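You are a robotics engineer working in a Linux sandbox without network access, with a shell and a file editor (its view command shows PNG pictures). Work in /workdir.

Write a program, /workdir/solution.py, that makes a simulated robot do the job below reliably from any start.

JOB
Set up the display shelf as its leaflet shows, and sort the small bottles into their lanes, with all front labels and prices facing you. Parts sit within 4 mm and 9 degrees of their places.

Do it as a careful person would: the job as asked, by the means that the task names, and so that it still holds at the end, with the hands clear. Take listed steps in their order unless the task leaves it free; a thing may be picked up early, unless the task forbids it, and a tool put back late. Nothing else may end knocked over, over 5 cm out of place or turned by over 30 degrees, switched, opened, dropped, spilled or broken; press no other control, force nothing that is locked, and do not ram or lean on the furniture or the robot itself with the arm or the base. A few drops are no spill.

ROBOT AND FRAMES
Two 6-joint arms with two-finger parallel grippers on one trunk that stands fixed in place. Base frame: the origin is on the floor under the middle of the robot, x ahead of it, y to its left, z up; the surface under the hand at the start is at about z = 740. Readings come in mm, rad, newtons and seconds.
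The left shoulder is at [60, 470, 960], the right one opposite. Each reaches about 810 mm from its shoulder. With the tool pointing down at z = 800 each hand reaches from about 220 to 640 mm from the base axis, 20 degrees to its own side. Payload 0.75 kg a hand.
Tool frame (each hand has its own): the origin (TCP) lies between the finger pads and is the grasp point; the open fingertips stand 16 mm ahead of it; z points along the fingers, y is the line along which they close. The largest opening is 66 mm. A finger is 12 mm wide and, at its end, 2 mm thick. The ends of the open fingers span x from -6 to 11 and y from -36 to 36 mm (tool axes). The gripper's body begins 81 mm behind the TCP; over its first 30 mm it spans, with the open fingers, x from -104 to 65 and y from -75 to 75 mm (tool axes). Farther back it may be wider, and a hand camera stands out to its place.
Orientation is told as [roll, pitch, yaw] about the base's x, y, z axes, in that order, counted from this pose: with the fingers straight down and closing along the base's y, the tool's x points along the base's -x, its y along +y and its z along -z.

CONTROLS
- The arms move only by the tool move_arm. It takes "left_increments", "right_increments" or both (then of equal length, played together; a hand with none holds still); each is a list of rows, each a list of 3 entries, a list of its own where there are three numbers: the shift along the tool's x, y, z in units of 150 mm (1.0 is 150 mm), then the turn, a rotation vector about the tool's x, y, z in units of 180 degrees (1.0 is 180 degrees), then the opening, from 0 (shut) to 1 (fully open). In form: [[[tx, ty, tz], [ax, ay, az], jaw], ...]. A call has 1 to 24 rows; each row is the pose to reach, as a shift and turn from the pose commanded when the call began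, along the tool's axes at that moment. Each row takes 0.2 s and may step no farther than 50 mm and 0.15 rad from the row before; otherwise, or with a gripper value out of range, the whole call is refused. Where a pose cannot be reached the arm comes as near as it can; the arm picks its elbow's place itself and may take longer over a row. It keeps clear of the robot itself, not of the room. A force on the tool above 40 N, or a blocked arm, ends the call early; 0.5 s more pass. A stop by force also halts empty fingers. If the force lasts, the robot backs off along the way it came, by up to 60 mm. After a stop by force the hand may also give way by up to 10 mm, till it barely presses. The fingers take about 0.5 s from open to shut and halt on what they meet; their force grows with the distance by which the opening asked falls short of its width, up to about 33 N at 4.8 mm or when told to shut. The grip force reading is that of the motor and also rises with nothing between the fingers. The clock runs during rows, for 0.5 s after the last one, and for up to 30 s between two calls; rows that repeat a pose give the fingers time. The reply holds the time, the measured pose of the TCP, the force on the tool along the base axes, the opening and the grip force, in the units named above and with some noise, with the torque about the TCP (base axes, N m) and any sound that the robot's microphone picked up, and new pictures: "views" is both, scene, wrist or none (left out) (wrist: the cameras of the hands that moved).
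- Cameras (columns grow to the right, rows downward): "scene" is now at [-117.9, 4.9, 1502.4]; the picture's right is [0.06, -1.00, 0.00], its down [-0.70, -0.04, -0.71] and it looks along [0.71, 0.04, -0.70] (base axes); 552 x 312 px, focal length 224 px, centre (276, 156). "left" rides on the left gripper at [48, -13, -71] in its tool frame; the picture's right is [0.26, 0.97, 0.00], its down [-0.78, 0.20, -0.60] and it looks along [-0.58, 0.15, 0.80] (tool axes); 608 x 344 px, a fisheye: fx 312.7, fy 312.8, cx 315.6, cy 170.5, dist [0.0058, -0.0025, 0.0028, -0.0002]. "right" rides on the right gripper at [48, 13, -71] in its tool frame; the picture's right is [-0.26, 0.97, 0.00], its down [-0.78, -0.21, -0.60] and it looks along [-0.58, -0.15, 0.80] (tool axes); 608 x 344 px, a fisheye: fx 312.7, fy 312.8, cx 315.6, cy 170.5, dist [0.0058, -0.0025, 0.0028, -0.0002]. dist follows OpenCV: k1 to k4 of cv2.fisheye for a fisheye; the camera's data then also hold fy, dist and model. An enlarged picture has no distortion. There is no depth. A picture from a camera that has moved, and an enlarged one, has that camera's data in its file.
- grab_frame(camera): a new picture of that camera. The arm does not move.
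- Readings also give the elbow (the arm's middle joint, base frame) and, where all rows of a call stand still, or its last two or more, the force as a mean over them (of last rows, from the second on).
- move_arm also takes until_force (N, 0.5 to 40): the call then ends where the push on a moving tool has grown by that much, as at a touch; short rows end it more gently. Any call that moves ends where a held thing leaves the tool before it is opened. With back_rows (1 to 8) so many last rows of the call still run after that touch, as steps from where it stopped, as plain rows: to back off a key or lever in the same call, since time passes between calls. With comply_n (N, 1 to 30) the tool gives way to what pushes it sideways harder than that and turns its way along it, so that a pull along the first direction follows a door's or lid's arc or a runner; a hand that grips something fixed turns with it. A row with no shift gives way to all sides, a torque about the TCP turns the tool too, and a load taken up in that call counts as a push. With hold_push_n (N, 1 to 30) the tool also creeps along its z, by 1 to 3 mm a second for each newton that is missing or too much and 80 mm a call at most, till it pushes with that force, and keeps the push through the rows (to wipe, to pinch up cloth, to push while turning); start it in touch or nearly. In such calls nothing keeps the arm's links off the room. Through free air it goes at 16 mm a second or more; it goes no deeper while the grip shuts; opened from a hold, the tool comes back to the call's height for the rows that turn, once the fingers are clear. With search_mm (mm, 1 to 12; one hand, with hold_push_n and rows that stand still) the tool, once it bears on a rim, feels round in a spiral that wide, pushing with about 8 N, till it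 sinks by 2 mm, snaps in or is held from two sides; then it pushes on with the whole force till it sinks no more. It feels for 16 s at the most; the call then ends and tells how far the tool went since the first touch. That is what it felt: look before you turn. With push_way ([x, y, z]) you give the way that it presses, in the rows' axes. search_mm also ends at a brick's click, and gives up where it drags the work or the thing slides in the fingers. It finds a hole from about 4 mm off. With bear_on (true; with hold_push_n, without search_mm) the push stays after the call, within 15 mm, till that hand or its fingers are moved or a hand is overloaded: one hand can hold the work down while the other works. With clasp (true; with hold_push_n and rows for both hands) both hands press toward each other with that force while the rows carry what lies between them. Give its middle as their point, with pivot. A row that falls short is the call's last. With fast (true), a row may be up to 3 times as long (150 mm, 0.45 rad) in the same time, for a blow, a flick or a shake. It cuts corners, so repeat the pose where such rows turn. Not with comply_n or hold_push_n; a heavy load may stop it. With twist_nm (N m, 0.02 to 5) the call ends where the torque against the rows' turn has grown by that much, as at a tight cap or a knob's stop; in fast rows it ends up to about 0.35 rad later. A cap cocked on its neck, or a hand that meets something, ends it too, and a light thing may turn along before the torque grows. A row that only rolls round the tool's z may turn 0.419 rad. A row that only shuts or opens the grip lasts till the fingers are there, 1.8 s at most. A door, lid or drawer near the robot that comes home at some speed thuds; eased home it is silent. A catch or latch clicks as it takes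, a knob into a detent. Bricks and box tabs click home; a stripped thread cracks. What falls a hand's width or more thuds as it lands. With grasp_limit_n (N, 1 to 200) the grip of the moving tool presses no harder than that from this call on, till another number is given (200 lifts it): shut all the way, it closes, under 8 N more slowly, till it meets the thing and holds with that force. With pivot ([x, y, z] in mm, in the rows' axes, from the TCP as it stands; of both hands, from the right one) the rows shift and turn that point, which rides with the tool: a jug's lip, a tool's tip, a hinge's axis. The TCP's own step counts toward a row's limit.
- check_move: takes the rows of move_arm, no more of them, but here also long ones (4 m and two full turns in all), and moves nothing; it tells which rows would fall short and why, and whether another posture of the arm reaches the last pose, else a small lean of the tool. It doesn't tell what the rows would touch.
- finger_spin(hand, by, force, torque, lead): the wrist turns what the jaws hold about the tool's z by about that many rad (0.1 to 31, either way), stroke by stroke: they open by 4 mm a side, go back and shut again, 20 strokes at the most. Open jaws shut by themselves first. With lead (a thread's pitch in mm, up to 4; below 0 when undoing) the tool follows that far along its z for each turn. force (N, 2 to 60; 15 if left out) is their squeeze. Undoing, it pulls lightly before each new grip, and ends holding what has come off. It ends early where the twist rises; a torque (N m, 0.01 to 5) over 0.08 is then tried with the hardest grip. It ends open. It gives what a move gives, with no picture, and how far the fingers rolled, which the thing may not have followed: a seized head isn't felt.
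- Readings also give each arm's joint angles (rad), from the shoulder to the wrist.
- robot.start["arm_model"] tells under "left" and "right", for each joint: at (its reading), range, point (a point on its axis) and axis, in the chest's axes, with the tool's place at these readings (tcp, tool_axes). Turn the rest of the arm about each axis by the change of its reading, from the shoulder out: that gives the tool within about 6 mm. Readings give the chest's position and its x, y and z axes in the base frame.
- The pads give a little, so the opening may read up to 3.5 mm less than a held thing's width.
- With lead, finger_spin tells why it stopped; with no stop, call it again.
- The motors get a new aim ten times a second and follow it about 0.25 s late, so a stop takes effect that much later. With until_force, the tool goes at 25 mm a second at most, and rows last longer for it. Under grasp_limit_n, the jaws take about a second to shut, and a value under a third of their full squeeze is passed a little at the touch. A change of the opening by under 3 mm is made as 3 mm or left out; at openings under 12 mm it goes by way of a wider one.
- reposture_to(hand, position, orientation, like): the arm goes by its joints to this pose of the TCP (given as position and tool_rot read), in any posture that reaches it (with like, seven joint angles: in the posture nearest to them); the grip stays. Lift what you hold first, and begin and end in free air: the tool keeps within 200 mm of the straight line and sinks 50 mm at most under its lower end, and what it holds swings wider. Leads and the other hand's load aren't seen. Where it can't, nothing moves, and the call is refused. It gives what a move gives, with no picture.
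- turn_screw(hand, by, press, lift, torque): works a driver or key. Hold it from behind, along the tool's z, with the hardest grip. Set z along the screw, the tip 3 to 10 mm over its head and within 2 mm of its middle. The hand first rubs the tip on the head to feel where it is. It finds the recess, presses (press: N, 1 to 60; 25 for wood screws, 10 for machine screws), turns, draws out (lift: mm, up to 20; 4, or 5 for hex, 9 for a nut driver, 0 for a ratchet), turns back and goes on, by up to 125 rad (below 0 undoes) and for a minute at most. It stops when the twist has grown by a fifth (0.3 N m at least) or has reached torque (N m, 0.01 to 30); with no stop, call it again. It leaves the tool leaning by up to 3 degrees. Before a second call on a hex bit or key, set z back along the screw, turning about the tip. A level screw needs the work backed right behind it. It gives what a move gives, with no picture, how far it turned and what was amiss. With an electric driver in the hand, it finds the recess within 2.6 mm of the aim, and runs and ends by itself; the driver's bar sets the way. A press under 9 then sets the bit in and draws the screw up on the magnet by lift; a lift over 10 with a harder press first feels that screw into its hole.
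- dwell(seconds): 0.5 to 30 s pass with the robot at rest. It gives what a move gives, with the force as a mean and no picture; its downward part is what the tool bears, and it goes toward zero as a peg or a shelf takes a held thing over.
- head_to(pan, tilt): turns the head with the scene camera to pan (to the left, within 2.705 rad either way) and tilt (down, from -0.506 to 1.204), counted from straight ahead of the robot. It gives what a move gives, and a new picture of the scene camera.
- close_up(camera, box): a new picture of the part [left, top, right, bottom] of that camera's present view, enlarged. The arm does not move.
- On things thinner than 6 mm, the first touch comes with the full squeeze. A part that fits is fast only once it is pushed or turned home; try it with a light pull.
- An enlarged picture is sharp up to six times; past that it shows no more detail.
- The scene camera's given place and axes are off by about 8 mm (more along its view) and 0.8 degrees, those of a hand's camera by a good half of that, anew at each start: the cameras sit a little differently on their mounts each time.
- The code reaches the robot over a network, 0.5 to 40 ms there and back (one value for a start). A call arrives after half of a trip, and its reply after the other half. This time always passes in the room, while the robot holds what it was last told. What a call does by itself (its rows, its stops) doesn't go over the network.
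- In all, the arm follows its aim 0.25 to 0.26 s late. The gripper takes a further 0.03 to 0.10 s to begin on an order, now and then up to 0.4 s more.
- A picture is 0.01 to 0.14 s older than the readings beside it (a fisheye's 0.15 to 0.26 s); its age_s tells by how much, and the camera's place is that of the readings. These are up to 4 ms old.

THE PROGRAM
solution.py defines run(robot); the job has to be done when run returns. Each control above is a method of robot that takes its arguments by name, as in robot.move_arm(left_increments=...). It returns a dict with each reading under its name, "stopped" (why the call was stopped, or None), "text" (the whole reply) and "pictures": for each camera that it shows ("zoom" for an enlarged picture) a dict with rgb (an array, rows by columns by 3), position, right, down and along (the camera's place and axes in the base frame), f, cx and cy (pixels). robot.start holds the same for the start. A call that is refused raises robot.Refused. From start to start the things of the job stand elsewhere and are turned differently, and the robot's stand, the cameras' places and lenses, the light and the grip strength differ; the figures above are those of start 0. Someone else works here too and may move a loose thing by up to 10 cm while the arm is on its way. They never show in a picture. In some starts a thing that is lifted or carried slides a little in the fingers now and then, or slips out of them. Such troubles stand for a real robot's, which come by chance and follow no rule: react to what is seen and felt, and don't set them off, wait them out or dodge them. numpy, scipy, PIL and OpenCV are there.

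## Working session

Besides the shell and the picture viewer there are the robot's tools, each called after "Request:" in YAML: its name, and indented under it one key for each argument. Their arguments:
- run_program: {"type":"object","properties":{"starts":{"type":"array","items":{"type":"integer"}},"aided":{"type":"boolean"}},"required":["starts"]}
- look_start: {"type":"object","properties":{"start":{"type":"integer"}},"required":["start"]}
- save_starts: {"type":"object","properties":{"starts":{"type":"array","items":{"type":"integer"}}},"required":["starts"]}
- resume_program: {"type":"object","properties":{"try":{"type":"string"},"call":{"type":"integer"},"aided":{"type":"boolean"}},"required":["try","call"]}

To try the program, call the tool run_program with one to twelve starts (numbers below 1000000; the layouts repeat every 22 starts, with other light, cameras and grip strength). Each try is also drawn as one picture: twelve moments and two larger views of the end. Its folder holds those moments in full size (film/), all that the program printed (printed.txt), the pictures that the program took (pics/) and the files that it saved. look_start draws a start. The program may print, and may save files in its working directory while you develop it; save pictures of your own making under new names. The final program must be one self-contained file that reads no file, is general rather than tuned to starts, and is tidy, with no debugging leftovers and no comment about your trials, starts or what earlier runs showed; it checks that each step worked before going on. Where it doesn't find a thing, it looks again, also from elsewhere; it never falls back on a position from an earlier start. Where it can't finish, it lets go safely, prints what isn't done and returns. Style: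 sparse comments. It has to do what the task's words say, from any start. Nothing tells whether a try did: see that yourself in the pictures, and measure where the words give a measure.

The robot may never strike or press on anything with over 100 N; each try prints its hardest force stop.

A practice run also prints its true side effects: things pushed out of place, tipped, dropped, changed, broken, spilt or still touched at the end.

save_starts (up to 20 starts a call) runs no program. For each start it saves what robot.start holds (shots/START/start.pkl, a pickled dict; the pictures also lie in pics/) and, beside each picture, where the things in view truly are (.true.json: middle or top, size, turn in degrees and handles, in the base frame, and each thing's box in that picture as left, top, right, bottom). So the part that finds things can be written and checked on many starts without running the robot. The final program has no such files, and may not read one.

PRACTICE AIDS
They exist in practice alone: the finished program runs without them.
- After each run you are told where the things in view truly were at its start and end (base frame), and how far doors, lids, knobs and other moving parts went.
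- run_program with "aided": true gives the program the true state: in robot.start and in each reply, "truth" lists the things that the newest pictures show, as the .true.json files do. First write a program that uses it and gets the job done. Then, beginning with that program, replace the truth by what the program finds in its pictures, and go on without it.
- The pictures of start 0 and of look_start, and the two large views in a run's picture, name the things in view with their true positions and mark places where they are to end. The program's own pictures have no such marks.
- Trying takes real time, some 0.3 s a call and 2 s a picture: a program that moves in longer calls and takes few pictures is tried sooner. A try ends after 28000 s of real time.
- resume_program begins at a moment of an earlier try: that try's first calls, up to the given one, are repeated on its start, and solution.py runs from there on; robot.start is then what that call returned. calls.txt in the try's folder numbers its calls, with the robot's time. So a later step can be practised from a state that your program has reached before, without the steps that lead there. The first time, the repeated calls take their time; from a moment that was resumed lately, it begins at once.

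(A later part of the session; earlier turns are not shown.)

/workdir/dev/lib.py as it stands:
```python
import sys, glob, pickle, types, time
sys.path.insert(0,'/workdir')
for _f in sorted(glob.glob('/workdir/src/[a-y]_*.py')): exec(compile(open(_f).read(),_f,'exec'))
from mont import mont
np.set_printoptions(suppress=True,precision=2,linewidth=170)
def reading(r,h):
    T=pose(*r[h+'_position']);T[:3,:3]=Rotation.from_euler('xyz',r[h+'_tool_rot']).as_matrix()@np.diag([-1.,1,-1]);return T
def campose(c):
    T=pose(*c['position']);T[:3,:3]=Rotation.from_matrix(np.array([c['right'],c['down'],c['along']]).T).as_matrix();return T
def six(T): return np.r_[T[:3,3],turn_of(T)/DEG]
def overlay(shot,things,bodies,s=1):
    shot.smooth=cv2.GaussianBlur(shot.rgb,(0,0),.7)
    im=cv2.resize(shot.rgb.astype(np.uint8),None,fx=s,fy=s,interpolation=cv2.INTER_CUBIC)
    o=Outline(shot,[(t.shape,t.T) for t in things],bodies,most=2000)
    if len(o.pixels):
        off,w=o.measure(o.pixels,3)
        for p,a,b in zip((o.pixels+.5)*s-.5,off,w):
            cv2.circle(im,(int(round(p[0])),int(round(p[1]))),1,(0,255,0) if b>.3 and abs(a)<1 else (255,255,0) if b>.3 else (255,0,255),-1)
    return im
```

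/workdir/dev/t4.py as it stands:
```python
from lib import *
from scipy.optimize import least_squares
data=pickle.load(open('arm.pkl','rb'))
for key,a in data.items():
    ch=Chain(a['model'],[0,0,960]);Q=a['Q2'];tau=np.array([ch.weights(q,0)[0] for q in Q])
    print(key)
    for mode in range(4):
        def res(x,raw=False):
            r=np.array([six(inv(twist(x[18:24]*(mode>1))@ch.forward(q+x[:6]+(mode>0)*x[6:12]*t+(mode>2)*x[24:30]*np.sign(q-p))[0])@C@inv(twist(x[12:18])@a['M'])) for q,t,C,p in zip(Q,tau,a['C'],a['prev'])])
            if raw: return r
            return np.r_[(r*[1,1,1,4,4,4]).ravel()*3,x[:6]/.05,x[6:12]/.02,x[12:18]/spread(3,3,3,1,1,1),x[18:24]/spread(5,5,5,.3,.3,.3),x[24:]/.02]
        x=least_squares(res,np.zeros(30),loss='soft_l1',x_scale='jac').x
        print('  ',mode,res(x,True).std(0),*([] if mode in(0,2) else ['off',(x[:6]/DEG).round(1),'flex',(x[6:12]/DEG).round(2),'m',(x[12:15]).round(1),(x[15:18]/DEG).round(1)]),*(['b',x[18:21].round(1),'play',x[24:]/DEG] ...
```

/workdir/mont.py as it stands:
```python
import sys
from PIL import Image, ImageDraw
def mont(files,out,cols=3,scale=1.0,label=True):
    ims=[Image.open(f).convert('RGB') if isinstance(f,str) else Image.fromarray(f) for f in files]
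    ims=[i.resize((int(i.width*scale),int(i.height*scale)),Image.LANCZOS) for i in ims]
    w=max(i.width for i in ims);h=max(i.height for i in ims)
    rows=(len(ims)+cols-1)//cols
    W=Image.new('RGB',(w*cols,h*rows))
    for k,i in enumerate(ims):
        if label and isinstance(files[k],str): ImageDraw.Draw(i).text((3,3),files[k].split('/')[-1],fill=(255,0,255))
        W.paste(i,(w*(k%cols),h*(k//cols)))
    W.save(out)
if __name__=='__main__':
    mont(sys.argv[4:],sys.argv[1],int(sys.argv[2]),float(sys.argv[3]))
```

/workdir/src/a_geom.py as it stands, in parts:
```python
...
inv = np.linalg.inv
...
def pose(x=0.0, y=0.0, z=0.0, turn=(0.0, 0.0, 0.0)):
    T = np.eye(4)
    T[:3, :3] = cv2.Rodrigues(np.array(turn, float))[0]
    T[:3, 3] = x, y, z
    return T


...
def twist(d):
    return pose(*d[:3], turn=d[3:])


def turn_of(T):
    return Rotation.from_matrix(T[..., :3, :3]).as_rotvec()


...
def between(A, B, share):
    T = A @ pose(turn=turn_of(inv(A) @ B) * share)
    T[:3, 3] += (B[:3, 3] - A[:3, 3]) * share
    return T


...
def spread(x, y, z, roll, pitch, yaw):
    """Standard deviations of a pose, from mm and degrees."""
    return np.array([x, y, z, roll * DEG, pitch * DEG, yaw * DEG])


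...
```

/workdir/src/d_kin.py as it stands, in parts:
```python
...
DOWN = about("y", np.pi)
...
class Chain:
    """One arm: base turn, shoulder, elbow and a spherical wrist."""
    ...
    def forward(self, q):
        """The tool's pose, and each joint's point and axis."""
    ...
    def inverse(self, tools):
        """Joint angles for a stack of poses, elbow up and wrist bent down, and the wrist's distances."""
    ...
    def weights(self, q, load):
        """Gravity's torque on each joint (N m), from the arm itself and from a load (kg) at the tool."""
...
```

View /workdir/m.png

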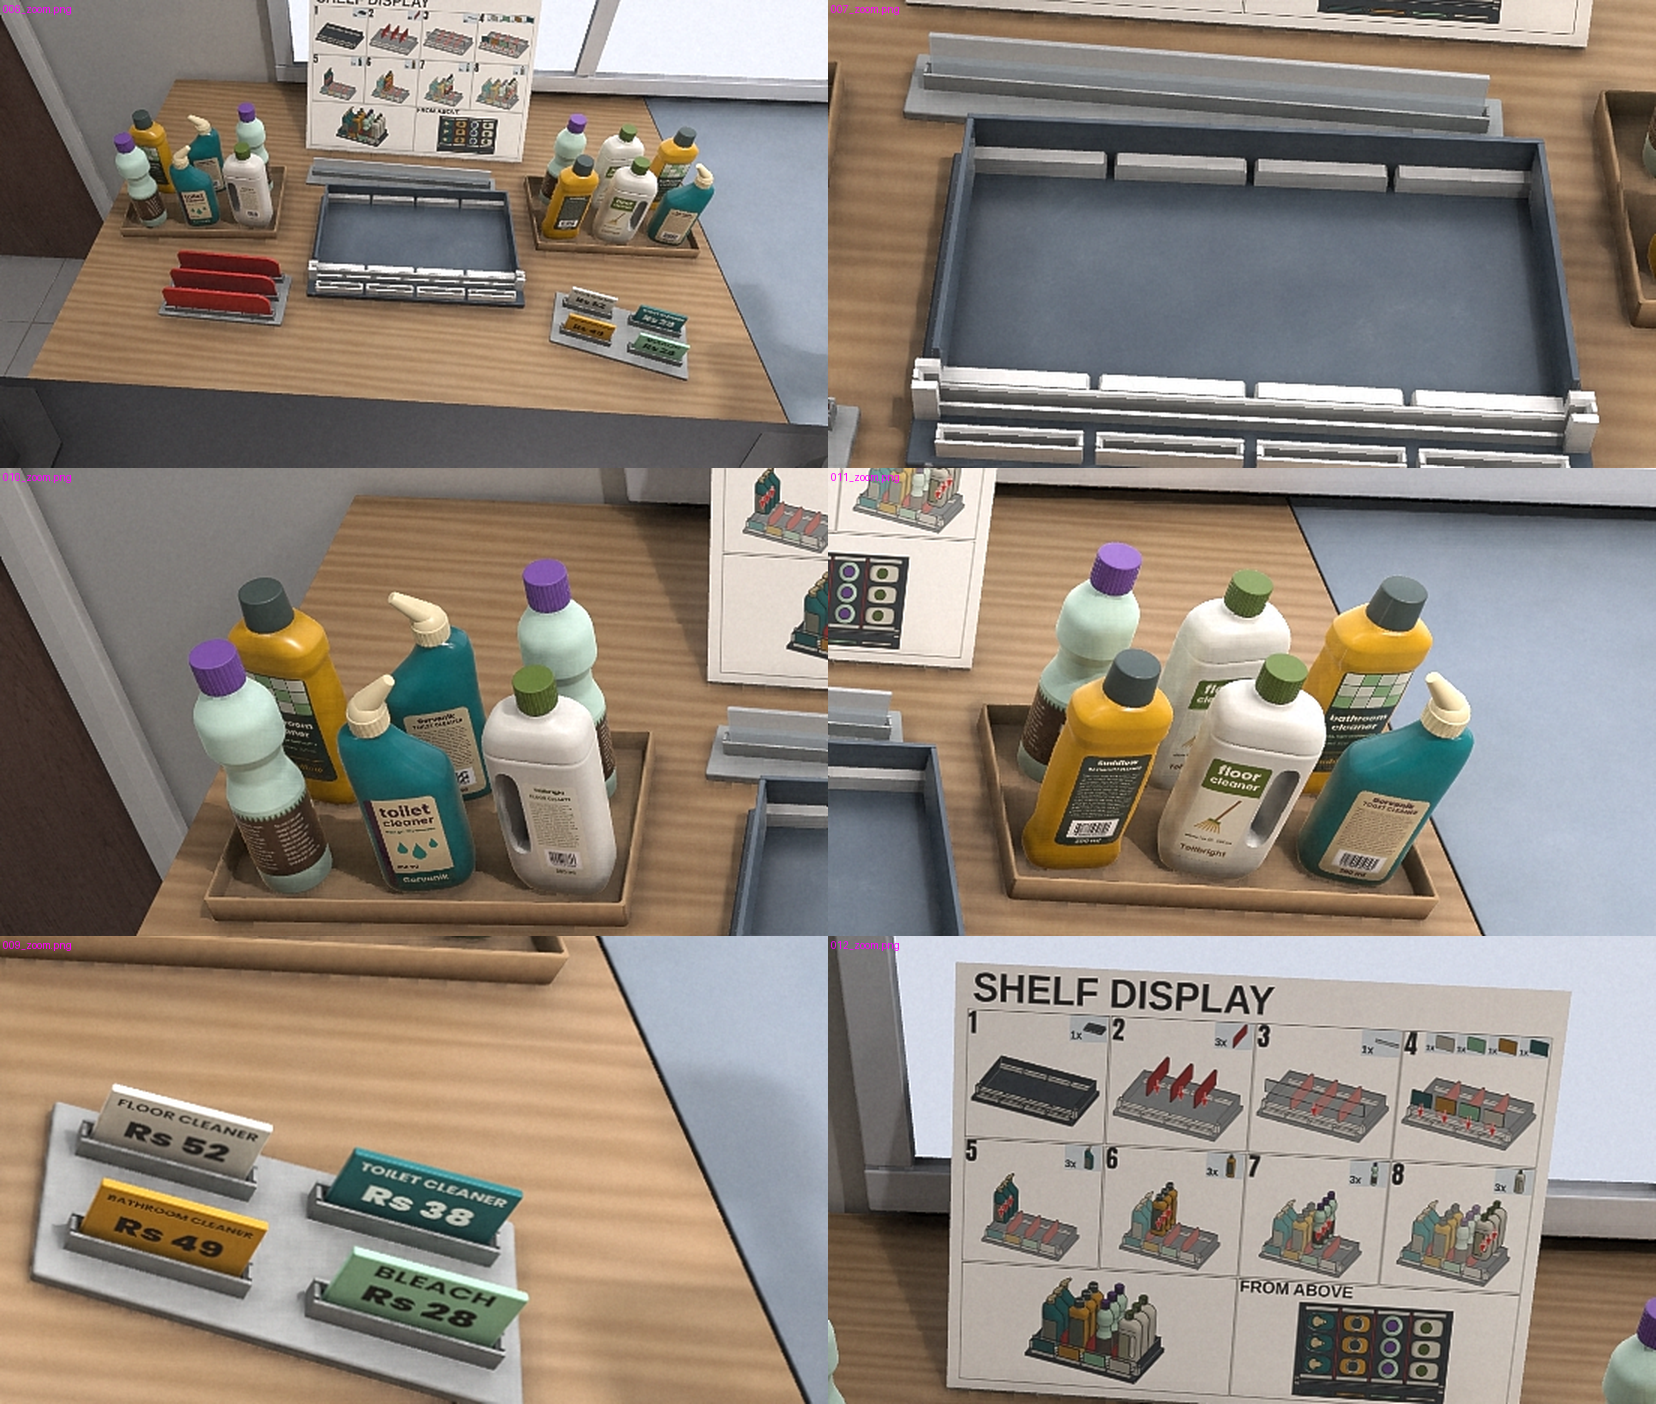

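```bash
cd /workdir/dev && cat > t5.py <<'EOF'
from lib import *
data=pickle.load(open('arm.pkl','rb'))
for key in [(3,'left'),(3,'right'),(8,'left')]:
    a=data[key]
    ch=Chain(a['model'],[0,0,960]);Q=a['Q2'];tau=np.array([ch.weights(q,0)[0] for q in Q])
    Qc=ch.inverse(a['cmd'])[0]
    print(key)
    for q,qc,t,p in list(zip(Q,Qc,tau,a['prev']))[:14]:
        print(((q-qc)*1000).round(0),np.sign(q-p).astype(int),t.round(2))
EOF
python3 t5.py; python3 t4.py
```

```text
(3, 'left')
[  2.   4.  31. -17.  -6.  -1.] [ 1  1 -1  1 -1  1] [ 0.   11.43  5.12  0.05  0.12  0.02]
[  1.  12.  11. -23.   0.   6.] [-1  1 -1  1 -1 -1] [ 0.   11.92  5.16 -0.05  0.16  0.02]
[  2.  17.   6. -17.   5.  -3.] [ 1  1 -1 -1 -1  1] [ 0.   12.43  5.12  0.15  0.16  0.02]
[ -0.  41.  12. -17.  -6.   6.] [ 1 -1  1  1  1 -1] [ 0.   11.69  5.09  0.06  0.14  0.  ]
[  3.   5.  35. -15. -14.   9.] [ 1  1 -1 -1  1  1] [ 0.   12.39  5.    0.26  0.06  0.03]
[  1.  31.  11. -21.  -3.   7.] [-1 -1  1  1  1 -1] [ 0.   11.22  5.04 -0.14  0.1   0.02]
[ -1.  14.   6. -24.   7.   7.] [-1  1 -1 -1 -1 -1] [ 0.   11.94  4.98 -0.15  0.17  0.02]
[  6.  44.  -8. -25.   2.   9.] [-1 -1  1  1  1  1] [ 0.   10.76  5.07 -0.18  0.15  0.03]
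[ -3.  13.   3. -18.  -3.  10.] [ 1  1  1 -1 -1 -1] [ 0.   11.23  4.9  -0.08  0.25 -0.01]
[ -4.  37.   0. -65.   2.  46.] [ 1 -1  1  1 -1  1] [ 0.   10.12  4.34 -0.02  0.28  0.05]
[ 1. 40.  4. -6. 10.  1.] [ 1 -1  1 -1  1  1] [0.   8.83 4.79 0.25 0.16 0.05]
[  2.  11.   6. -35. -10.  23.] [-1  1 -1  1  1 -1] [ 0.   10.57  4.68 -0.18  0.17  0.05]
[  2.  15.   3. -12.   4.  10.] [ 1  1 -1 -1  1 -1] [ 0.   11.32  5.1  -0.01  0.1   0.  ]
[ -13.  -13.   59.   10.  -36. 6204.] [ 1  1  1 -1 -1  1] [ 0.   12.25  5.12  0.28  0.17  0.04]
(3, 'right')
[ -2.   8.  14. -24.   2.  -1.] [-1  1 -1  1 -1  1] [ 0.   10.97  5.08 -0.04  0.25  0.01]
[ -1.  10.  23. -18. -10.   7.] [ 1  1 -1 -1  1  1] [ 0.   12.51  5.03  0.2   0.08  0.03]
[  6.  26.   7. -25. -18.   7.] [-1 -1  1  1 -1 -1] [ 0.    9.01  4.94 -0.14  0.16  0.03]
[ -5.   2.  25. -23.  -2.   2.] [ 1  1 -1 -1 -1  1] [ 0.   10.04  4.75  0.03  0.29  0.03]
[  3.  -2.  38. -16. -18.   6.] [ 1  1 -1  1  1 -1] [ 0.   11.66  5.06 -0.01  0.05  0.  ]
[ -1.  34.   6. -15.   5.   8.] [ 1 -1  1 -1 -1 -1] [ 0.    9.36  4.6   0.24  0.04 -0.04]
[  5.  31.  -3. -26.   2.   4.] [-1 -1 -1  1  1  1] [ 0.    8.83  4.9  -0.14  0.11  0.02]
[ -3.   3.  27. -24. -16.   1.] [-1  1 -1  1  1  1] [ 0.   11.51  4.87 -0.16  0.04  0.02]
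[  2.  35.   9. -19.  -1.   9.] [ 1  1 -1 -1  1 -1] [ 0.   11.6   4.74  0.17 -0.11 -0.02]
[  1.  39.   5. -20.   5.   3.] [ 1 -1  1 -1 -1  1] [ 0.   10.29  4.66  0.3  -0.   -0.01]
[  6.   5.  20. -23.  -6.  15.] [-1 -1 -1  1  1 -1] [ 0.    9.42  5.01 -0.    0.07 -0.  ]
[ -2.   3.  26. -19.  -5.  -1.] [ 1  1 -1 -1 -1  1] [ 0.   10.77  4.81  0.06  0.13  0.  ]
[  8.  25.  -1. -40.  -5.  20.] [-1 -1  1  1 -1  1] [ 0.    7.66  4.61 -0.12  0.21  0.05]
[  3.   7.  24. -16.  -9.   5.] [ 1  1 -1 -1  1 -1] [ 0.   11.35  5.    0.12  0.   -0.01]
(8, 'left')
[ -0.  -1.   1. -12.  11.   1.] [ 1  1 -1  1 -1  1] [ 0.   10.82  5.13  0.04  0.13  0.02]
[ -2.   0.  -3. -12.  11.   4.] [-1  1 -1  1 -1 -1] [ 0.   11.36  5.15 -0.06  0.16  0.02]
[  1.  -1.   1. -10.   4.   1.] [ 1  1  1 -1 -1  1] [ 0.   11.87  5.06  0.14  0.17  0.03]
[  1.  30. -10. -13.  -2.   9.] [ 1 -1  1  1  1 -1] [ 0.   11.14  5.07  0.06  0.16  0.01]
[ 3.  2. -6. -5.  7.  3.] [ 1  1 -1 -1  1  1] [ 0.   11.92  4.95  0.25  0.07  0.03]
[  2.  19.   3. -12.  -1.   6.] [-1 -1  1  1  1 -1] [ 0.   10.69  5.   -0.15  0.1   0.02]
[  1.  -1.  -2. -12.  11.   9.] [ 1  1 -1 -1 -1 -1] [ 0.   11.46  4.91 -0.16  0.17  0.03]
[  0.  30. -12.  -5.  -0.   3.] [ 1  1 -1 -1  1 -1] [ 0.   11.71  4.93  0.12 -0.06 -0.  ]
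[  2.  37. -25.  -7.  14.   1.] [-1  1 -1  1 -1  1] [ 0.   12.41  5.04 -0.14  0.05  0.02]
[  1.  24.  -8. -11.   1.   1.] [ 1 -1  1  1 -1  1] [ 0.   10.19  5.05 -0.19  0.15  0.03]
[-2. -7. -2. -9. -2. 10.] [ 1  1  1 -1 -1 -1] [ 0.   10.72  4.85 -0.09  0.26 -0.01]
[ -2.  24. -11. -32.  -1.  27.] [ 1 -1  1  1 -1  1] [ 0.    9.68  4.28 -0.03  0.2   0.05]
[  2.  19.  16. -24.  -4.  18.] [ 1 -1  1 -1  1  1] [0.   8.15 4.75 0.24 0.16 0.05]
[ -2.  12. -10. -10.   2.   8.] [ 1 -1  1  1 -1 -1] [ 0.   10.16  4.6  -0.19  0.13  0.05]
(3, 'left')
   0 [0.54 0.57 0.25 0.09 0.11 0.13]
   1 [0.43 0.43 0.27 0.08 0.11 0.1 ] off [-0.  -0.4 -0.8  0.8 -0.4  1.2] flex [ 0.    0.    0.21  0.43  0.59 -1.09] m [-0.   0.2  0.3] [ 0.1  0.2 -0.2]
   2 [0.18 0.25 0.21 0.05 0.06 0.11]
   3 [0.18 0.25 0.21 0.05 0.05 0.1 ] off [-0.1 -0.1 -0.7  0.7 -0.1  1.1] flex [-0.    0.    0.07  0.13  0.04 -0.17] m [-0.1 -0.  -0.2] [-0.   0.2 -0.1] b [-4.2 -3.2  0.9] play [ 0.    0.    0.01 -0.01  0.   -0.03]
(3, 'right')
   0 [0.67 0.71 0.53 0.13 0.11 0.18]
   1 [0.57 0.61 0.5  0.15 0.12 0.17] off [-0.6 -1.3  1.   2.2 -1.1  3. ] flex [-0.    0.04  0.02  0.39 -0.11 -0.87] m [-0.3  0.   1.3] [-0.1  0.3  0.3]
   2 [0.31 0.6  0.5  0.11 0.08 0.14]
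   3 [0.34 0.58 0.49 0.1  0.08 0.13] off [-0.7 -0.  -0.2  2.3 -0.8  2.8] flex [ 0.    0.    0.06 -0.12 -0.13  0.07] m [ 0.1 -0.1  0.2] [0.  0.3 0.3] b [-0.8  0.8  0.7] play [ 0.   -0.01 -0.02 -0.05 -0.05 -0.02]
(8, 'left')
   0 [1.92 1.28 1.27 0.24 0.24 0.38]
   1 [1.98 1.06 1.27 0.25 0.33 0.35] off [ 0.2  2.2 -1.9 -2.9  2.8 -0.1] flex [ 0.   -0.05  0.   -1.22 -0.14 -0.29] m [ 0.3 -0.4 -2.3] [-0.4  0.2 -0.1]
   2 [2.19 0.55 0.8  0.16 0.19 0.26]
   3 [2.21 0.54 0.78 0.15 0.19 0.25] off [ 0.6  0.6 -0.3 -2.8  2.5  0.1] flex [-0.   -0.01  0.05 -0.14 -0.15 -0.97] m [ 0.1 -0.1  0. ] [ 0.   0.1 -0.6] b [12.1  1.8  0. ] play [ 0.01 -0.01 -0.   -0.01  0.    0.  ]
(8, 'right')
   0 [0.97 1.04 1.76 0.36 0.3  0.47]
   1 [0.94 1.07 1.81 0.34 0.32 0.45] off [-0.8  0.8 -1.4  1.4  2.1 -1.2] flex [ 0.   -0.03  0.1  -0.55 -0.43  3.85] m [ 0.2 -0.3 -1. ] [ 0.3  0.2 -0.3]
   2 [0.65 0.93 1.71 0.25 0.18 0.44]
   3 [0.64 0.91 1.72 0.25 0.18 0.44] off [-0.3  0.  -0.4  1.1  1.9 -1. ] flex [0.   0.   0.02 0.04 0.   1.18] m [-0.1 -0.1  0.6] [ 0.  0. -0.] b [-0.2  0.8  3.2] play [-0.01 -0.02  0.01 -0.    0.01 -0.03]
(1, 'left')
   0 [0.33 0.36 0.31 0.11 0.11 0.09]
   1 [0.34 0.38 0.3  0.1  0.1  0.08] off [-1.   0.  -0.1  1.9  0.7 -3.8] flex [ 0.    0.    0.01 -0.44 -0.07  0.21] m [ 0.  -0.1 -0.6] [0.1 0.  0.2]
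   2 [0.2  0.32 0.27 0.07 0.07 0.08]
   3 [0.2  0.32 0.27 0.07 0.06 0.07] off [-0.7  0.5 -0.2  2.   0.7 -3.3] flex [-0.   -0.01  0.01 -0.29 -0.04 -0.23] m [ 0.2 -0.3 -0.6] [ 0.1 -0.   0.3] b [6.7 1.3 1.1] play [-0.01  0.   -0.01 -0.01 -0.02 -0.  ]
(1, 'right')
   0 [1.17 0.71 0.82 0.11 0.2  0.24]
   1 [1.12 0.72 0.91 0.1  0.22 0.25] off [-0.8  0.9 -1.   1.1  1.8 -0.1] flex [ 0.   -0.03  0.02 -0.09  0.06 -0.14] m [-0.1 -0.6 -0.1] [ 0.1  0.1 -0. ]
   2 [1.25 0.34 0.79 0.11 0.15 0.23]
   3 [1.25 0.34 0.78 0.1  0.14 0.2 ] off [-0.5 -0.1  0.1  1.   1.6  0.4] flex [ 0.    0.   -0.06 -0.07  0.3   0.52] m [-0.3  0.1  0.1] [-0.   0.1 -0.1] b [ 2.6 -1.5 -1.4] play [ 0.01  0.   -0.01 -0.02  0.01 -0.06]
```

```bash
cd /workdir/dev && cat > t4.py <<'EOF'
from lib import *
from scipy.optimize import least_squares
data=pickle.load(open('arm.pkl','rb'))
for key in [(8,'left'),(8,'right'),(1,'right')]:
    a=data[key]
    ch=Chain(a['model'],[0,0,960]);Q=a['Q2']
    def res(x,raw=False):
        r=np.array([six(inv(twist(x[18:24])@ch.forward(q+x[:6])[0])@C@inv(twist(x[12:18])@a['M'])) for q,C in zip(Q,a['C'])])
        if raw: return r
        return np.r_[(r*[1,1,1,4,4,4]).ravel()*3,x[:6]/.05,x[6:12]/.02,x[12:18]/spread(3,3,3,1,1,1),x[18:24]/spread(5,5,5,.3,.3,.3)]
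    x=least_squares(res,np.zeros(24),loss='soft_l1',x_scale='jac').x
    r=res(x,True)
    print(key,(x[:6]/DEG).round(1),x[18:21].round(1),(x[21:]/DEG).round(2))
    print(norm(r[:,:3],axis=1).round(1)); print(norm(r[:,3:],axis=1).round(1))
EOF
python3 t4.py
```

```text
(8, 'left') [ 0.6  0.6 -0.1 -2.8  2.5  0.1] [12.6  0.7  0.2] [ 0.13 -0.36 -0.16]
[ 0.3  0.1  0.3  0.2  0.4  0.3  0.5  1.4  0.1  0.2  0.4  1.1  0.8  0.4  0.3  0.3  0.4  0.3  0.4  0.6  0.2  0.4  0.7 11.6]
[0.1 0.1 0.1 0.1 0.1 0.1 0.  0.3 0.2 0.1 0.2 0.1 0.1 0.1 0.2 0.1 0.1 0.1 0.1 0.  0.1 0.1 0.2 1.7]
(8, 'right') [-0.3 -0.1 -0.2  1.1  1.9 -0.9] [-0.7  0.3  2.4] [ 0.11  0.36 -0.02]
[0.4 0.2 0.7 0.2 0.3 0.3 0.3 0.4 3.9 0.9 0.5 0.2 0.6 0.5 0.6 0.8 0.8 0.2 0.5 2.1 0.3 0.7 0.2 9.1 1.7]
[0.  0.1 0.1 0.1 0.1 0.1 0.  0.1 2.4 0.2 0.1 0.1 0.5 0.3 0.1 0.  0.1 0.2 0.1 0.  0.1 0.1 0.1 1.1 0.6]
(1, 'right') [-0.5 -0.  -0.2  1.   1.6  0.4] [ 2.6 -1.  -0.6] [-0.04  0.07  0.06]
[0.1 0.3 0.2 0.2 0.3 0.2 0.5 0.7 0.4 5.2 1.  0.6]
[0.1 0.  0.  0.  0.1 0.1 0.1 0.4 0.1 0.9 0.1 0.3]
```

```bash
cd /workdir
cat src/a_geom.py src/d_kin.py > solution.py && cat >> solution.py <<'EOF'
import pickle
def reading(r,h):
    T=pose(*r[h+'_position']);T[:3,:3]=Rotation.from_euler('xyz',r[h+'_tool_rot']).as_matrix()@np.diag([-1.,1,-1]);return T
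def run(robot):
    H=('left','right'); log=[]; st=robot.start
    ch={h:Chain(st['arm_model'][h],st['chest position']) for h in H}
    cmd={h:reading(st,h) for h in H}
    def send(paths,tag):
        k={}
        for h,P in paths.items():
            k[h+'_increments']=[[list((inv(cmd[h])@T)[:3,3]/150),list(turn_of(inv(cmd[h])@T)/np.pi),1.] for T in P]; cmd[h]=P[-1]
        r=robot.move_arm(**k); log.append((tag,dict(cmd),{a:b for a,b in r.items() if a!='pictures'}))
    def line(goal,n,tag,ease=False):
        u=np.arange(1,n+1)/n
        if ease: u=(1-np.cos(u*np.pi))/2
        send({h:[between(cmd[h],goal[h],s) for s in u] for h in H},tag)
    try:
        line({h:pose(cmd[h][0,3]-30,cmd[h][1,3],1080)@DOWN for h in H},6,'up')
        home={h:pose(330,s*230,960)@DOWN for h,s in zip(H,(1,-1))}
        line({h:pose(z=60)@home[h] for h in H},10,'over')
        for h in H:
            r=robot.reposture_to(hand=h,position=list(home[h][:3,3]),orientation=[0,0,0]); cmd[h]=home[h]
            print(r['text']); log.append(('rep',dict(cmd),r))
        send({h:[cmd[h]] for h in H},'hold');send({h:[cmd[h]] for h in H},'hold')
        q0={h:ch[h].inverse(home[h][None])[0][0] for h in H}
        at=lambda d:{h:ch[h].forward(q0[h]+np.array(d)/1000)[0] for h in H}
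        for d in list(range(5,41,5))+list(range(35,-21,-5))+[-20,-20,-20]+list(range(-15,21,5))+[22,24,26,27,28,29,30]:
            line(at(d),1,'s%d'%d)
        for d,n,e in((-100,3,0),(0,3,0),(100,3,0),(0,3,0),(-100,8,1),(0,8,1),(100,8,1),(0,8,1)):
            line(at(np.array([1,1,-1,1,1,1])*d),n,'big%d/%d'%(d,n),e); send({h:[cmd[h]] for h in H},'hold')
        r=robot.dwell(seconds=10); log.append(('dwell',dict(cmd),r))
    finally: pickle.dump((st['arm_model'],log),open('log.pkl','wb'))
EOF
```

```text
(no output)
```

Request:
run_program:
  starts: [3]
  aided: true

```text
start 3: the program crashed; ended at 2 s after 2 calls; force stops 0; side effects: none; picture: runs/007_start3/film.png
truly, at the start (base frame, mm): lane divider middle [336.0, 259.0, 775.0], turned -92.0 degrees; lane divider middle [370.0, 258.0, 775.0], turned -92.0 degrees; lane divider middle [404.0, 256.0, 775.0], turned -92.0 degrees; front guard middle [637.0, -8.0, 768.0], turned -93.0 degrees; toilet cleaner ticket middle [349.0, -389.0, 771.0], turned -105.0 degrees; bathroom cleaner ticket middle [328.0, -284.0, 771.0], turned -105.0 degrees; bleach ticket middle [303.0, -377.0, 771.0], turned -105.0 degrees; floor cleaner ticket middle [374.0, -297.0, 771.0], turned -105.0 degrees; small bleach bottle middle [520.0, 421.0, 837.0], turned 53.0 degrees; small toilet cleaner bottle middle [523.0, 335.0, 829.0], turned -79.0 degrees; small floor cleaner bottle middle [527.0, 245.0, 829.0], turned 85.0 degrees; small bathroom cleaner bottle middle [598.0, 425.0, 829.0], turned -101.0 degrees; small toilet cleaner bottle middle [602.0, 336.0, 829.0], turned 108.0 degrees; small bleach bottle middle [605.0, 249.0, 837.0], turned -157.0 degrees; small bathroom cleaner bottle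 middle [532.0, -282.0, 829.0], turned 96.0 degrees; small floor cleaner bottle middle [532.0, -370.0, 829.0], turned -100.0 degrees
truly, at the end (base frame, mm): lane divider middle [336.0, 259.0, 775.0], turned -92.0 degrees; lane divider middle [370.0, 258.0, 775.0], turned -92.0 degrees; lane divider middle [404.0, 256.0, 775.0], turned -92.0 degrees; front guard middle [637.0, -8.0, 768.0], turned -93.0 degrees; toilet cleaner ticket middle [349.0, -389.0, 771.0], turned -105.0 degrees; bathroom cleaner ticket middle [328.0, -284.0, 771.0], turned -105.0 degrees; bleach ticket middle [303.0, -377.0, 771.0], turned -105.0 degrees; floor cleaner ticket middle [374.0, -297.0, 771.0], turned -105.0 degrees; small bleach bottle middle [520.0, 421.0, 837.0], turned 53.0 degrees; small toilet cleaner bottle middle [523.0, 335.0, 829.0], turned -79.0 degrees; small floor cleaner bottle middle [527.0, 245.0, 829.0], turned 85.0 degrees; small bathroom cleaner bottle middle [598.0, 425.0, 829.0], turned -101.0 degrees; small toilet cleaner bottle middle [602.0, 336.0, 829.0], turned 108.0 degrees; small bleach bottle middle [605.0, 249.0, 837.0], turned -157.0 degrees; small bathroom cleaner bottle middle [532.0, -282.0, 829.0], turned 96.0 degrees; small floor cleaner bottle middle [532.0, -370.0, 829.0], turned -100.0 degrees
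Traceback (most recent call last):
  File "solution.py", line 276, in run
    line({h:pose(z=60)@home[h] for h in H},10,'over')
    ~~~~^^^^^^^^^^^^^^^^^^^^^^^^^^^^^^^^^^^^^^^^^^^^^
  File "solution.py", line 272, in line
    send({h:[between(cmd[h],goal[h],s) for s in u] for h in H},tag)
    ~~~~^^^^^^^^^^^^^^^^^^^^^^^^^^^^^^^^^^^^^^^^^^^^^^^^^^^^^^^^^^^
  File "solution.py", line 268, in send
    r=robot.move_arm(**k); log.append((tag,dict(cmd),{a:b for a,b in r.items() if a!='pictures'}))
Refused: row 1 steps farther than a row can; nothing moved
```

```bash
cd /workdir && grep "== 3" all.txt; sed -i "s/},10,'over')/},20,'over')/" solution.py
```

```text
== 3 [312.4, 728.2, 985.0] [-0.021, 0.019, 0.002] [413.0, -770.3, 979.9] [0.01, 0.014, -0.005] [-0.1, -0.1, 960.1] [1.0, 0.0, 0.0] [0.063, 0.815] [-120.1    5.5 1499. ] 224.5 312.7
```

Request:
run_program:
  starts: [3]
  aided: true

```text
start 3: the program ran to its end; ended at 67 s after 61 calls; force stops 0; side effects: none; picture: runs/008_start3/film.png
truly, at the start (base frame, mm): lane divider middle [336.0, 259.0, 775.0], turned -92.0 degrees; lane divider middle [370.0, 258.0, 775.0], turned -92.0 degrees; lane divider middle [404.0, 256.0, 775.0], turned -92.0 degrees; front guard middle [637.0, -8.0, 768.0], turned -93.0 degrees; toilet cleaner ticket middle [349.0, -389.0, 771.0], turned -105.0 degrees; bathroom cleaner ticket middle [328.0, -284.0, 771.0], turned -105.0 degrees; bleach ticket middle [303.0, -377.0, 771.0], turned -105.0 degrees; floor cleaner ticket middle [374.0, -297.0, 771.0], turned -105.0 degrees; small bleach bottle middle [520.0, 421.0, 837.0], turned 53.0 degrees; small toilet cleaner bottle middle [523.0, 335.0, 829.0], turned -79.0 degrees; small floor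 cleaner bottle middle [527.0, 245.0, 829.0], turned 85.0 degrees; small bathroom cleaner bottle middle [598.0, 425.0, 829.0], turned -101.0 degrees; small toilet cleaner bottle middle [602.0, 336.0, 829.0], turned 108.0 degrees; small bleach bottle middle [605.0, 249.0, 837.0], turned -157.0 degrees; small bathroom cleaner bottle middle [532.0, -282.0, 829.0], turned 96.0 degrees; small floor cleaner bottle middle [532.0, -370.0, 829.0], turned -100.0 degrees
truly, at the end (base frame, mm): lane divider middle [336.0, 259.0, 775.0], turned -92.0 degrees; lane divider middle [370.0, 258.0, 775.0], turned -92.0 degrees; lane divider middle [404.0, 256.0, 775.0], turned -92.0 degrees; front guard middle [637.0, -8.0, 768.0], turned -93.0 degrees; toilet cleaner ticket middle [349.0, -389.0, 771.0], turned -105.0 degrees; bathroom cleaner ticket middle [328.0, -284.0, 771.0], turned -105.0 degrees; bleach ticket middle [303.0, -377.0, 771.0], turned -105.0 degrees; floor cleaner ticket middle [374.0, -297.0, 771.0], turned -105.0 degrees; small bleach bottle middle [520.0, 421.0, 837.0], turned 53.0 degrees; small toilet cleaner bottle middle [523.0, 335.0, 829.0], turned -79.0 degrees; small floor cleaner bottle middle [527.0, 245.0, 829.0], turned 85.0 degrees; small bathroom cleaner bottle middle [598.0, 425.0, 829.0], turned -101.0 degrees; small bleach bottle middle [605.0, 249.0, 837.0], turned -157.0 degrees; small bathroom cleaner bottle middle [532.0, -282.0, 829.0], turned 96.0 degrees; small floor cleaner bottle middle [532.0, -370.0, 829.0], turned -100.0 degrees; small toilet cleaner bottle middle [531.0, -460.0, 829.0], turned 78.0 degrees
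time: 7.2
left_position: [329.0, 230.5, 959.3]
left_tool_rot: [0.012, 0.004, -0.004]
left_force: [-0.1, -0.9, 1.3]
left_ft_torque: [0.14, 0.09, -0.02]
left_grip_width: 66.0
left_finger_force: 0.1
left_joint angles: [0.731, 0.063, 0.0, 1.836, -0.007, 1.253, 0.73]
left_elbow: [117.9, 418.0, 1256.0]
right_position: [328.4, -233.6, 1015.0]
right_tool_rot: [-0.028, 0.005, 0.0]
right_force: [-6.4, -5.1, -1.6]
right_ft_torque: [-0.12, 0.21, 0.02]
right_grip_width: 66.0
right_finger_force: 0.0
right_joint angles: [0.731, 0.021, 0.0, 1.698, -0.017, 1.447, 0.733]
right_elbow: [109.0, -425.9, 1258.7]
chest position: [-0.1, -0.1, 960.1]
chest axes: [[1.0, 0.0, 0.0], [0.0, 1.0, 0.0], [0.0, 0.0, 1.0]]
head pan, tilt: [0.063, 0.815]
time: 8.1
left_position: [328.6, 230.8, 958.0]
left_tool_rot: [0.012, 0.004, -0.004]
left_force: [0.4, -0.7, 3.5]
left_ft_torque: [0.21, 0.09, -0.03]
left_grip_width: 66.0
left_finger_force: 0.0
left_joint angles: [0.731, 0.063, 0.0, 1.84, -0.007, 1.25, 0.73]
left_elbow: [117.9, 418.0, 1256.0]
right_position: [329.0, -230.1, 959.5]
right_tool_rot: [-0.008, 0.0, 0.0]
right_force: [0.4, 0.8, 3.8]
right_ft_torque: [-0.14, 0.13, 0.03]
right_grip_width: 66.0
right_finger_force: 0.1
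right_joint angles: [0.731, 0.061, 0.0, 1.838, -0.005, 1.25, 0.731]
right_elbow: [118.1, -417.9, 1256.1]
chest position: [-0.1, -0.1, 960.1]
chest axes: [[1.0, 0.0, 0.0], [0.0, 1.0, 0.0], [0.0, 0.0, 1.0]]
head pan, tilt: [0.063, 0.815]
```

```bash
cd /workdir/dev && cat > t5.py <<'EOF'
from lib import *
model,log=pickle.load(open('/workdir/runs/008_start3/log.pkl','rb'))
ch={h:Chain(model[h],[0,0,960]) for h in('left','right')}
for tag,cmd,r in log:
    s='%-10s'%tag
    for h,sg in(('left',1),('right',-1)):
        q0=ch[h].inverse((pose(330,sg*230,960)@DOWN)[None])[0][0]
        q=ch[h].inverse(reading(r,h)[None])[0][0];qc=ch[h].inverse(cmd[h][None])[0][0]
        s+=' '.join('%3d'%round(x) for x in (qc-q)*1000)+' | '
    print(s,r['left_force'],r['time'])
EOF
python3 t5.py
```

```text
up         -3 -14 -10  -1   6  -1 |  -1 -18 -11   0   5  -3 |  [1.3, 0.9, -4.1] 1.8
over      -11  -1 -15  16  -1 -11 |  -5  -3 -14  18  -5  -7 |  [-4.8, 4.9, -2.1] 6.3
rep        -4  -4   3   7 -10  -2 |  -5  -5 -11  18  -6  -8 |  [-0.1, -0.9, 1.3] 7.2
rep        -4  -4  -2   7  -5  -3 |  -5  -1   0   6  -4  -7 |  [0.4, -0.7, 3.5] 8.1
hold       -4  -4  -3   7  -4  -3 |  -2  -4  -1   2  -3  -1 |  [-0.5, -0.5, 3.4] 8.8
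hold       -4  -4  -3   7  -4  -5 |  -2  -4  -1   2  -3  -1 |  [0.0, -0.3, 3.3] 9.6
s5          0   0  -7   2   2   3 |   2  -6   5   5   0   2 |  [-0.5, -0.8, 3.3] 10.3
s10         5   0  -6   1   5   2 |   5  -4   2   0   0   7 |  [0.9, 0.0, 2.3] 11.1
s15         5   2 -10   1  11   1 |   4   0  -1   1   4   7 |  [0.3, 0.5, 2.7] 11.8
s20         0  -3  -4   3   5  -5 |   3  -3   1   5  -3   6 |  [-1.3, 1.5, 1.7] 12.5
s25         2  -4  -4   0   7  -2 |   3  -3   2   4   1   0 |  [-0.3, 1.0, 1.4] 13.2
s30         1  -5  -4   3   7  -2 |   1  -2   4   4   1   2 |  [0.2, 0.1, 1.3] 14.0
s35         0  -2  -6   1  10  -2 |   2  -2   2   5  -1   3 |  [0.5, 0.0, 2.1] 14.7
s40        -2  -3  -6   4   5  -3 |   4  -4  -1   1   3   5 |  [1.0, -1.0, 2.3] 15.5
s35        -1  -8 -11  -2  -2  -2 |  -3 -11  -7  -2  -1  -3 |  [-3.1, 4.4, 0.2] 16.2
s30        -2 -13 -14  -1  -3  -2 |  -1 -15  -8  -4  -5  -2 |  [-1.2, 1.0, -2.8] 16.9
s25        -3 -18 -15   2   0  -3 |  -4 -21  -2   0 -10  -7 |  [-0.5, 0.5, -1.7] 17.7
s20         1 -23 -15  -4   2   1 |  -3 -25  -7  -4  -7  -7 |  [0.6, -1.2, -2.8] 18.5
s15         3 -24 -10  -1  -2   3 |  -5 -28  -7  -1  -8  -2 |  [2.6, -3.9, -1.1] 19.4
s10        -2 -24 -14  -3   0  -3 |  -1 -30  -8   0  -8   2 |  [1.8, -2.5, -3.0] 20.1
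s5         -2 -28  -9  -1  -4  -1 |  -6 -23 -10  -1   0  -3 |  [0.9, -1.7, -3.9] 20.8
s0         -3 -25 -13  -1   1  -2 |  -5 -24 -15  -3   0  -3 |  [1.8, -2.5, -2.6] 21.5
s-5         1 -26 -12  -2  -3   2 |  -5 -27 -10  -2  -6  -6 |  [1.9, -2.3, -3.1] 22.2
s-10        0 -26 -13  -4   0   0 |  -2 -28  -8  -2  -9  -2 |  [1.8, -1.5, -2.9] 22.9
s-15       -3 -25 -14  -4  -1  -5 |  -1 -24 -13  -4  -4  -3 |  [0.1, -1.6, -2.8] 23.7
s-20       -6 -29  -5   1  -6  -5 |  -2 -29  -9  -4  -7   2 |  [0.5, -1.4, -3.7] 24.4
s-20       -5 -30  -4   1  -7  -5 |  -1 -27  -9  -4  -6   2 |  [1.7, -2.2, -2.9] 25.1
s-20       -4 -29  -4  -1  -6  -3 |   0 -26  -9  -5  -5   2 |  [2.2, -2.4, -2.1] 25.8
s-20       -4 -29  -4   1  -5  -4 |   0 -26  -8  -5  -6   2 |  [2.3, -2.2, -2.6] 26.5
s-15       -1 -23  -1   3   2  -1 |   5 -21  -3   0   0   7 |  [5.2, -4.6, 1.0] 27.2
s-10       -1 -18  -1   5   2   0 |   4 -16   2   4   0   6 |  [3.6, -2.8, -0.5] 28.0
s-5         0 -13  -6   7   3  -1 |   5 -10   3   3   4   1 |  [2.9, -1.5, -0.3] 28.7
s0         -1  -9  -5   7   5   1 |   5  -6   2   4   4   2 |  [2.5, -1.8, 1.0] 29.4
s5         -2  -5  -2   3   2  -6 |   2  -5   3   3   5   1 |  [1.1, 0.3, 1.9] 30.1
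s10        -2   0  -8   3   6  -5 |   5  -4   3   2   6   3 |  [1.1, -0.3, 2.1] 30.8
s15         1  -2  -5   1   4  -1 |   5  -8   2   2  -2   6 |  [0.0, 0.1, 1.1] 31.6
s20         0  -1  -4   1   5  -2 |   5  -7   8   5  -1   8 |  [0.8, -0.1, 0.7] 32.3
s22        -1   0  -4   2   5  -2 |   5  -6   4   4   1   7 |  [0.0, 0.0, 2.9] 33.0
s24         0  -7  -2   0   0  -2 |   3  -4   3   4   2   7 |  [-2.8, 2.5, -0.5] 33.7
s26         2  -5  -2   2   3  -1 |   2  -7   2   3   2  -2 |  [2.4, -1.2, 2.2] 34.5
s27         2  -4  -4  -1   4   1 |   3  -6   4   3   2   0 |  [-0.3, 0.1, 0.5] 35.2
s28         3  -3  -7  -1   4   1 |   1  -5   1   5   2  -2 |  [0.9, -1.5, 2.5] 36.0
s29         2  -6  -6   1   0  -1 |   2  -4   1   6   3  -1 |  [-2.4, 3.1, -0.1] 36.7
s30         2  -5  -5   2   2   0 |   3  -4   1   3   2   0 |  [-2.2, 3.1, -0.1] 37.4
big-100/3  -1 -18  -3  -6  -6  -2 | -10 -16  -5  -2  -9 -13 |  [6.0, -5.0, 1.1] 38.5
hold       -2 -18  -3  -4  -6  -5 |  -9 -16  -5  -2  -8 -11 |  [6.4, -5.5, 0.7] 39.2
big0/3      7 -10  -7   4   0  10 |   0   2 -21   5   2   5 |  [-4.1, 4.8, -2.0] 40.3
hold        7 -11  -5   3  -2   8 |   0   1 -19   5   2   5 |  [-4.8, 4.0, -1.7] 41.0
big100/3    0  -7  -9   9   2   1 |   8  -8 -14   1   8   8 |  [-5.1, 5.5, -1.5] 42.3
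hold       -1  -7  -8   9   2   1 |   7 -10 -12   2   5   4 |  [-4.5, 4.9, -2.4] 43.0
big0/3     -2 -24   2  -5  -8  -2 |   3 -30   2  -1   1  -3 |  [5.5, -6.4, 0.5] 44.1
hold       -2 -24   1  -5  -7  -2 |   3 -30   1  -1   1  -1 |  [5.7, -6.4, 0.2] 44.8
big-100/8  -7 -27   6  -4  -8  -5 |  -1 -27   2  -1  -2   1 |  [6.2, -4.8, 0.1] 46.9
hold       -6 -26   6  -4  -8  -4 |  -2 -25   0   0   1   1 |  [6.5, -5.8, 0.7] 47.6
big0/8      1  -5 -10   1  -2   3 |   2  -4 -15   5   5  -2 |  [-4.5, 4.9, -1.8] 49.8
hold        1  -5  -9   1  -2   3 |   2  -4 -14   5   5  -2 |  [-4.7, 4.3, -1.5] 50.5
big100/8    0   0 -20   7   5   0 |   5  -3 -13   2   3   1 |  [-5.4, 4.5, -1.1] 52.6
hold        0   0 -19   7   5   0 |   4  -3 -12   2   3   1 |  [-4.6, 4.4, -1.6] 53.3
big0/8     -3 -26   5  -1  -9  -5 |   0 -28   5  -3  -8  -1 |  [5.9, -6.2, 0.1] 55.4
hold       -3 -26   4  -1  -9  -5 |   0 -27   5  -3  -8  -1 |  [5.7, -6.2, 0.2] 56.2
dwell      -3 -22   0  -1  -5  -5 |   1 -23  -1  -4  -4   0 |  [3.0, -4.0, -0.6] 66.7
```

```bash
cd /workdir
cd dev && python3 - <<'EOF'
from lib import *
log=pickle.load(open('/workdir/runs/006_start3/log.pkl','rb'))
print(log[0][2]['arm_model']['left']['range'],log[0][2]['arm_model']['right']['range'])
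r=[l for l in log if l[0]=='close_up' and l[1]['camera']=='left'][0][2]
print(r.keys(),r['text'][:300],{k:v for k,v in r['pictures']['zoom'].items() if k!='rgb'},r.get('truth',[None])[:1])
print([ (len(l[2].get('truth',[]))) for l in log if l[0]=='close_up'])
print({t['name'] for l in log for t in l[2].get('truth',[])})
print({k:v for k,v in log[0][2]['pictures']['left'].items() if k!='rgb'})
EOF
cd /workdir; rm -f m*.png; python3 mont.py m.png 5 0.6 $(for i in 0 1 2 4 5 6 7 9 10 11 12 13 14 15 16 17 18 19 22 44; do echo shots/$i/pics/000_scene.png; done); python3 mont.py m1.png 2 1.4 runs/006_start3/pics/008_zoom.png runs/006_start8/pics/008_zoom.png
```

```text
[[-3.05433, 3.05433], [-1.81514, 1.22173], [0.0, 0.0], [0.03491, 3.10669], [-3.05433, 3.05433], [-1.8326, 2.19911], [-3.05433, 3.05433]] [[-3.05433, 3.05433], [-1.81514, 1.22173], [0.0, 0.0], [0.03491, 3.10669], [-3.05433, 3.05433], [-1.8326, 2.19911], [-3.05433, 3.05433]]
dict_keys(['stopped', 'text', '1.09 times; it has an f, cx and cy of its own', 'truth', 'pictures']) 1.09 times; it has an f, cx and cy of its own {'position': array([ 304.1,  -56.1, 1047.2]), 'right': array([-0.73,  0.66, -0.17]), 'down': array([0.51, 0.7 , 0.5 ]), 'along': array([ 0.45,  0.28, -0.85]), 'f': 340.8, 'cx': 305.0, 'cy': 345.2, 'age_s': 0.202} [{'name': 'lane divider', 'centre': [336.0, 259.0, 775.0], 'size': [160.0, 4.0, 55.0], 'yaw': -92.0, 'tilt': 0, 'foot_top_z': [748.0, 803.0]}]
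[16, 16, 16, 16, 16, 16, 16, 16, 16, 16, 16, 16, 16, 16, 16, 16, 16, 16, 16, 16, 16, 16, 16, 16, 16, 16, 16, 16, 16, 16, 16, 16, 16, 16, 16, 16, 16, 16, 16, 16, 16, 16, 16, 16, 16, 16, 16, 16, 16, 16, 16, 16, 16, 16, 16, 16, 16, 16, 16]
{'front guard', 'small bleach bottle', 'bleach ticket', 'small bathroom cleaner bottle', 'bathroom cleaner ticket', 'small toilet cleaner bottle', 'small floor cleaner bottle', 'floor cleaner ticket', 'toilet cleaner ticket', 'lane divider'}
{'position': array([ 265.6,  717.2, 1058.8]), 'right': array([-0.26,  0.97, -0.02]), 'down': array([0.79, 0.22, 0.58]), 'along': array([ 0.56,  0.14, -0.82]), 'f': 312.7, 'cx': 315.6, 'cy': 170.5, 'fy': 312.8, 'dist': array([ 0.01, -0.  ,  0.  , -0.  ]), 'model': 'fisheye', 'age_s': 0.188}
```

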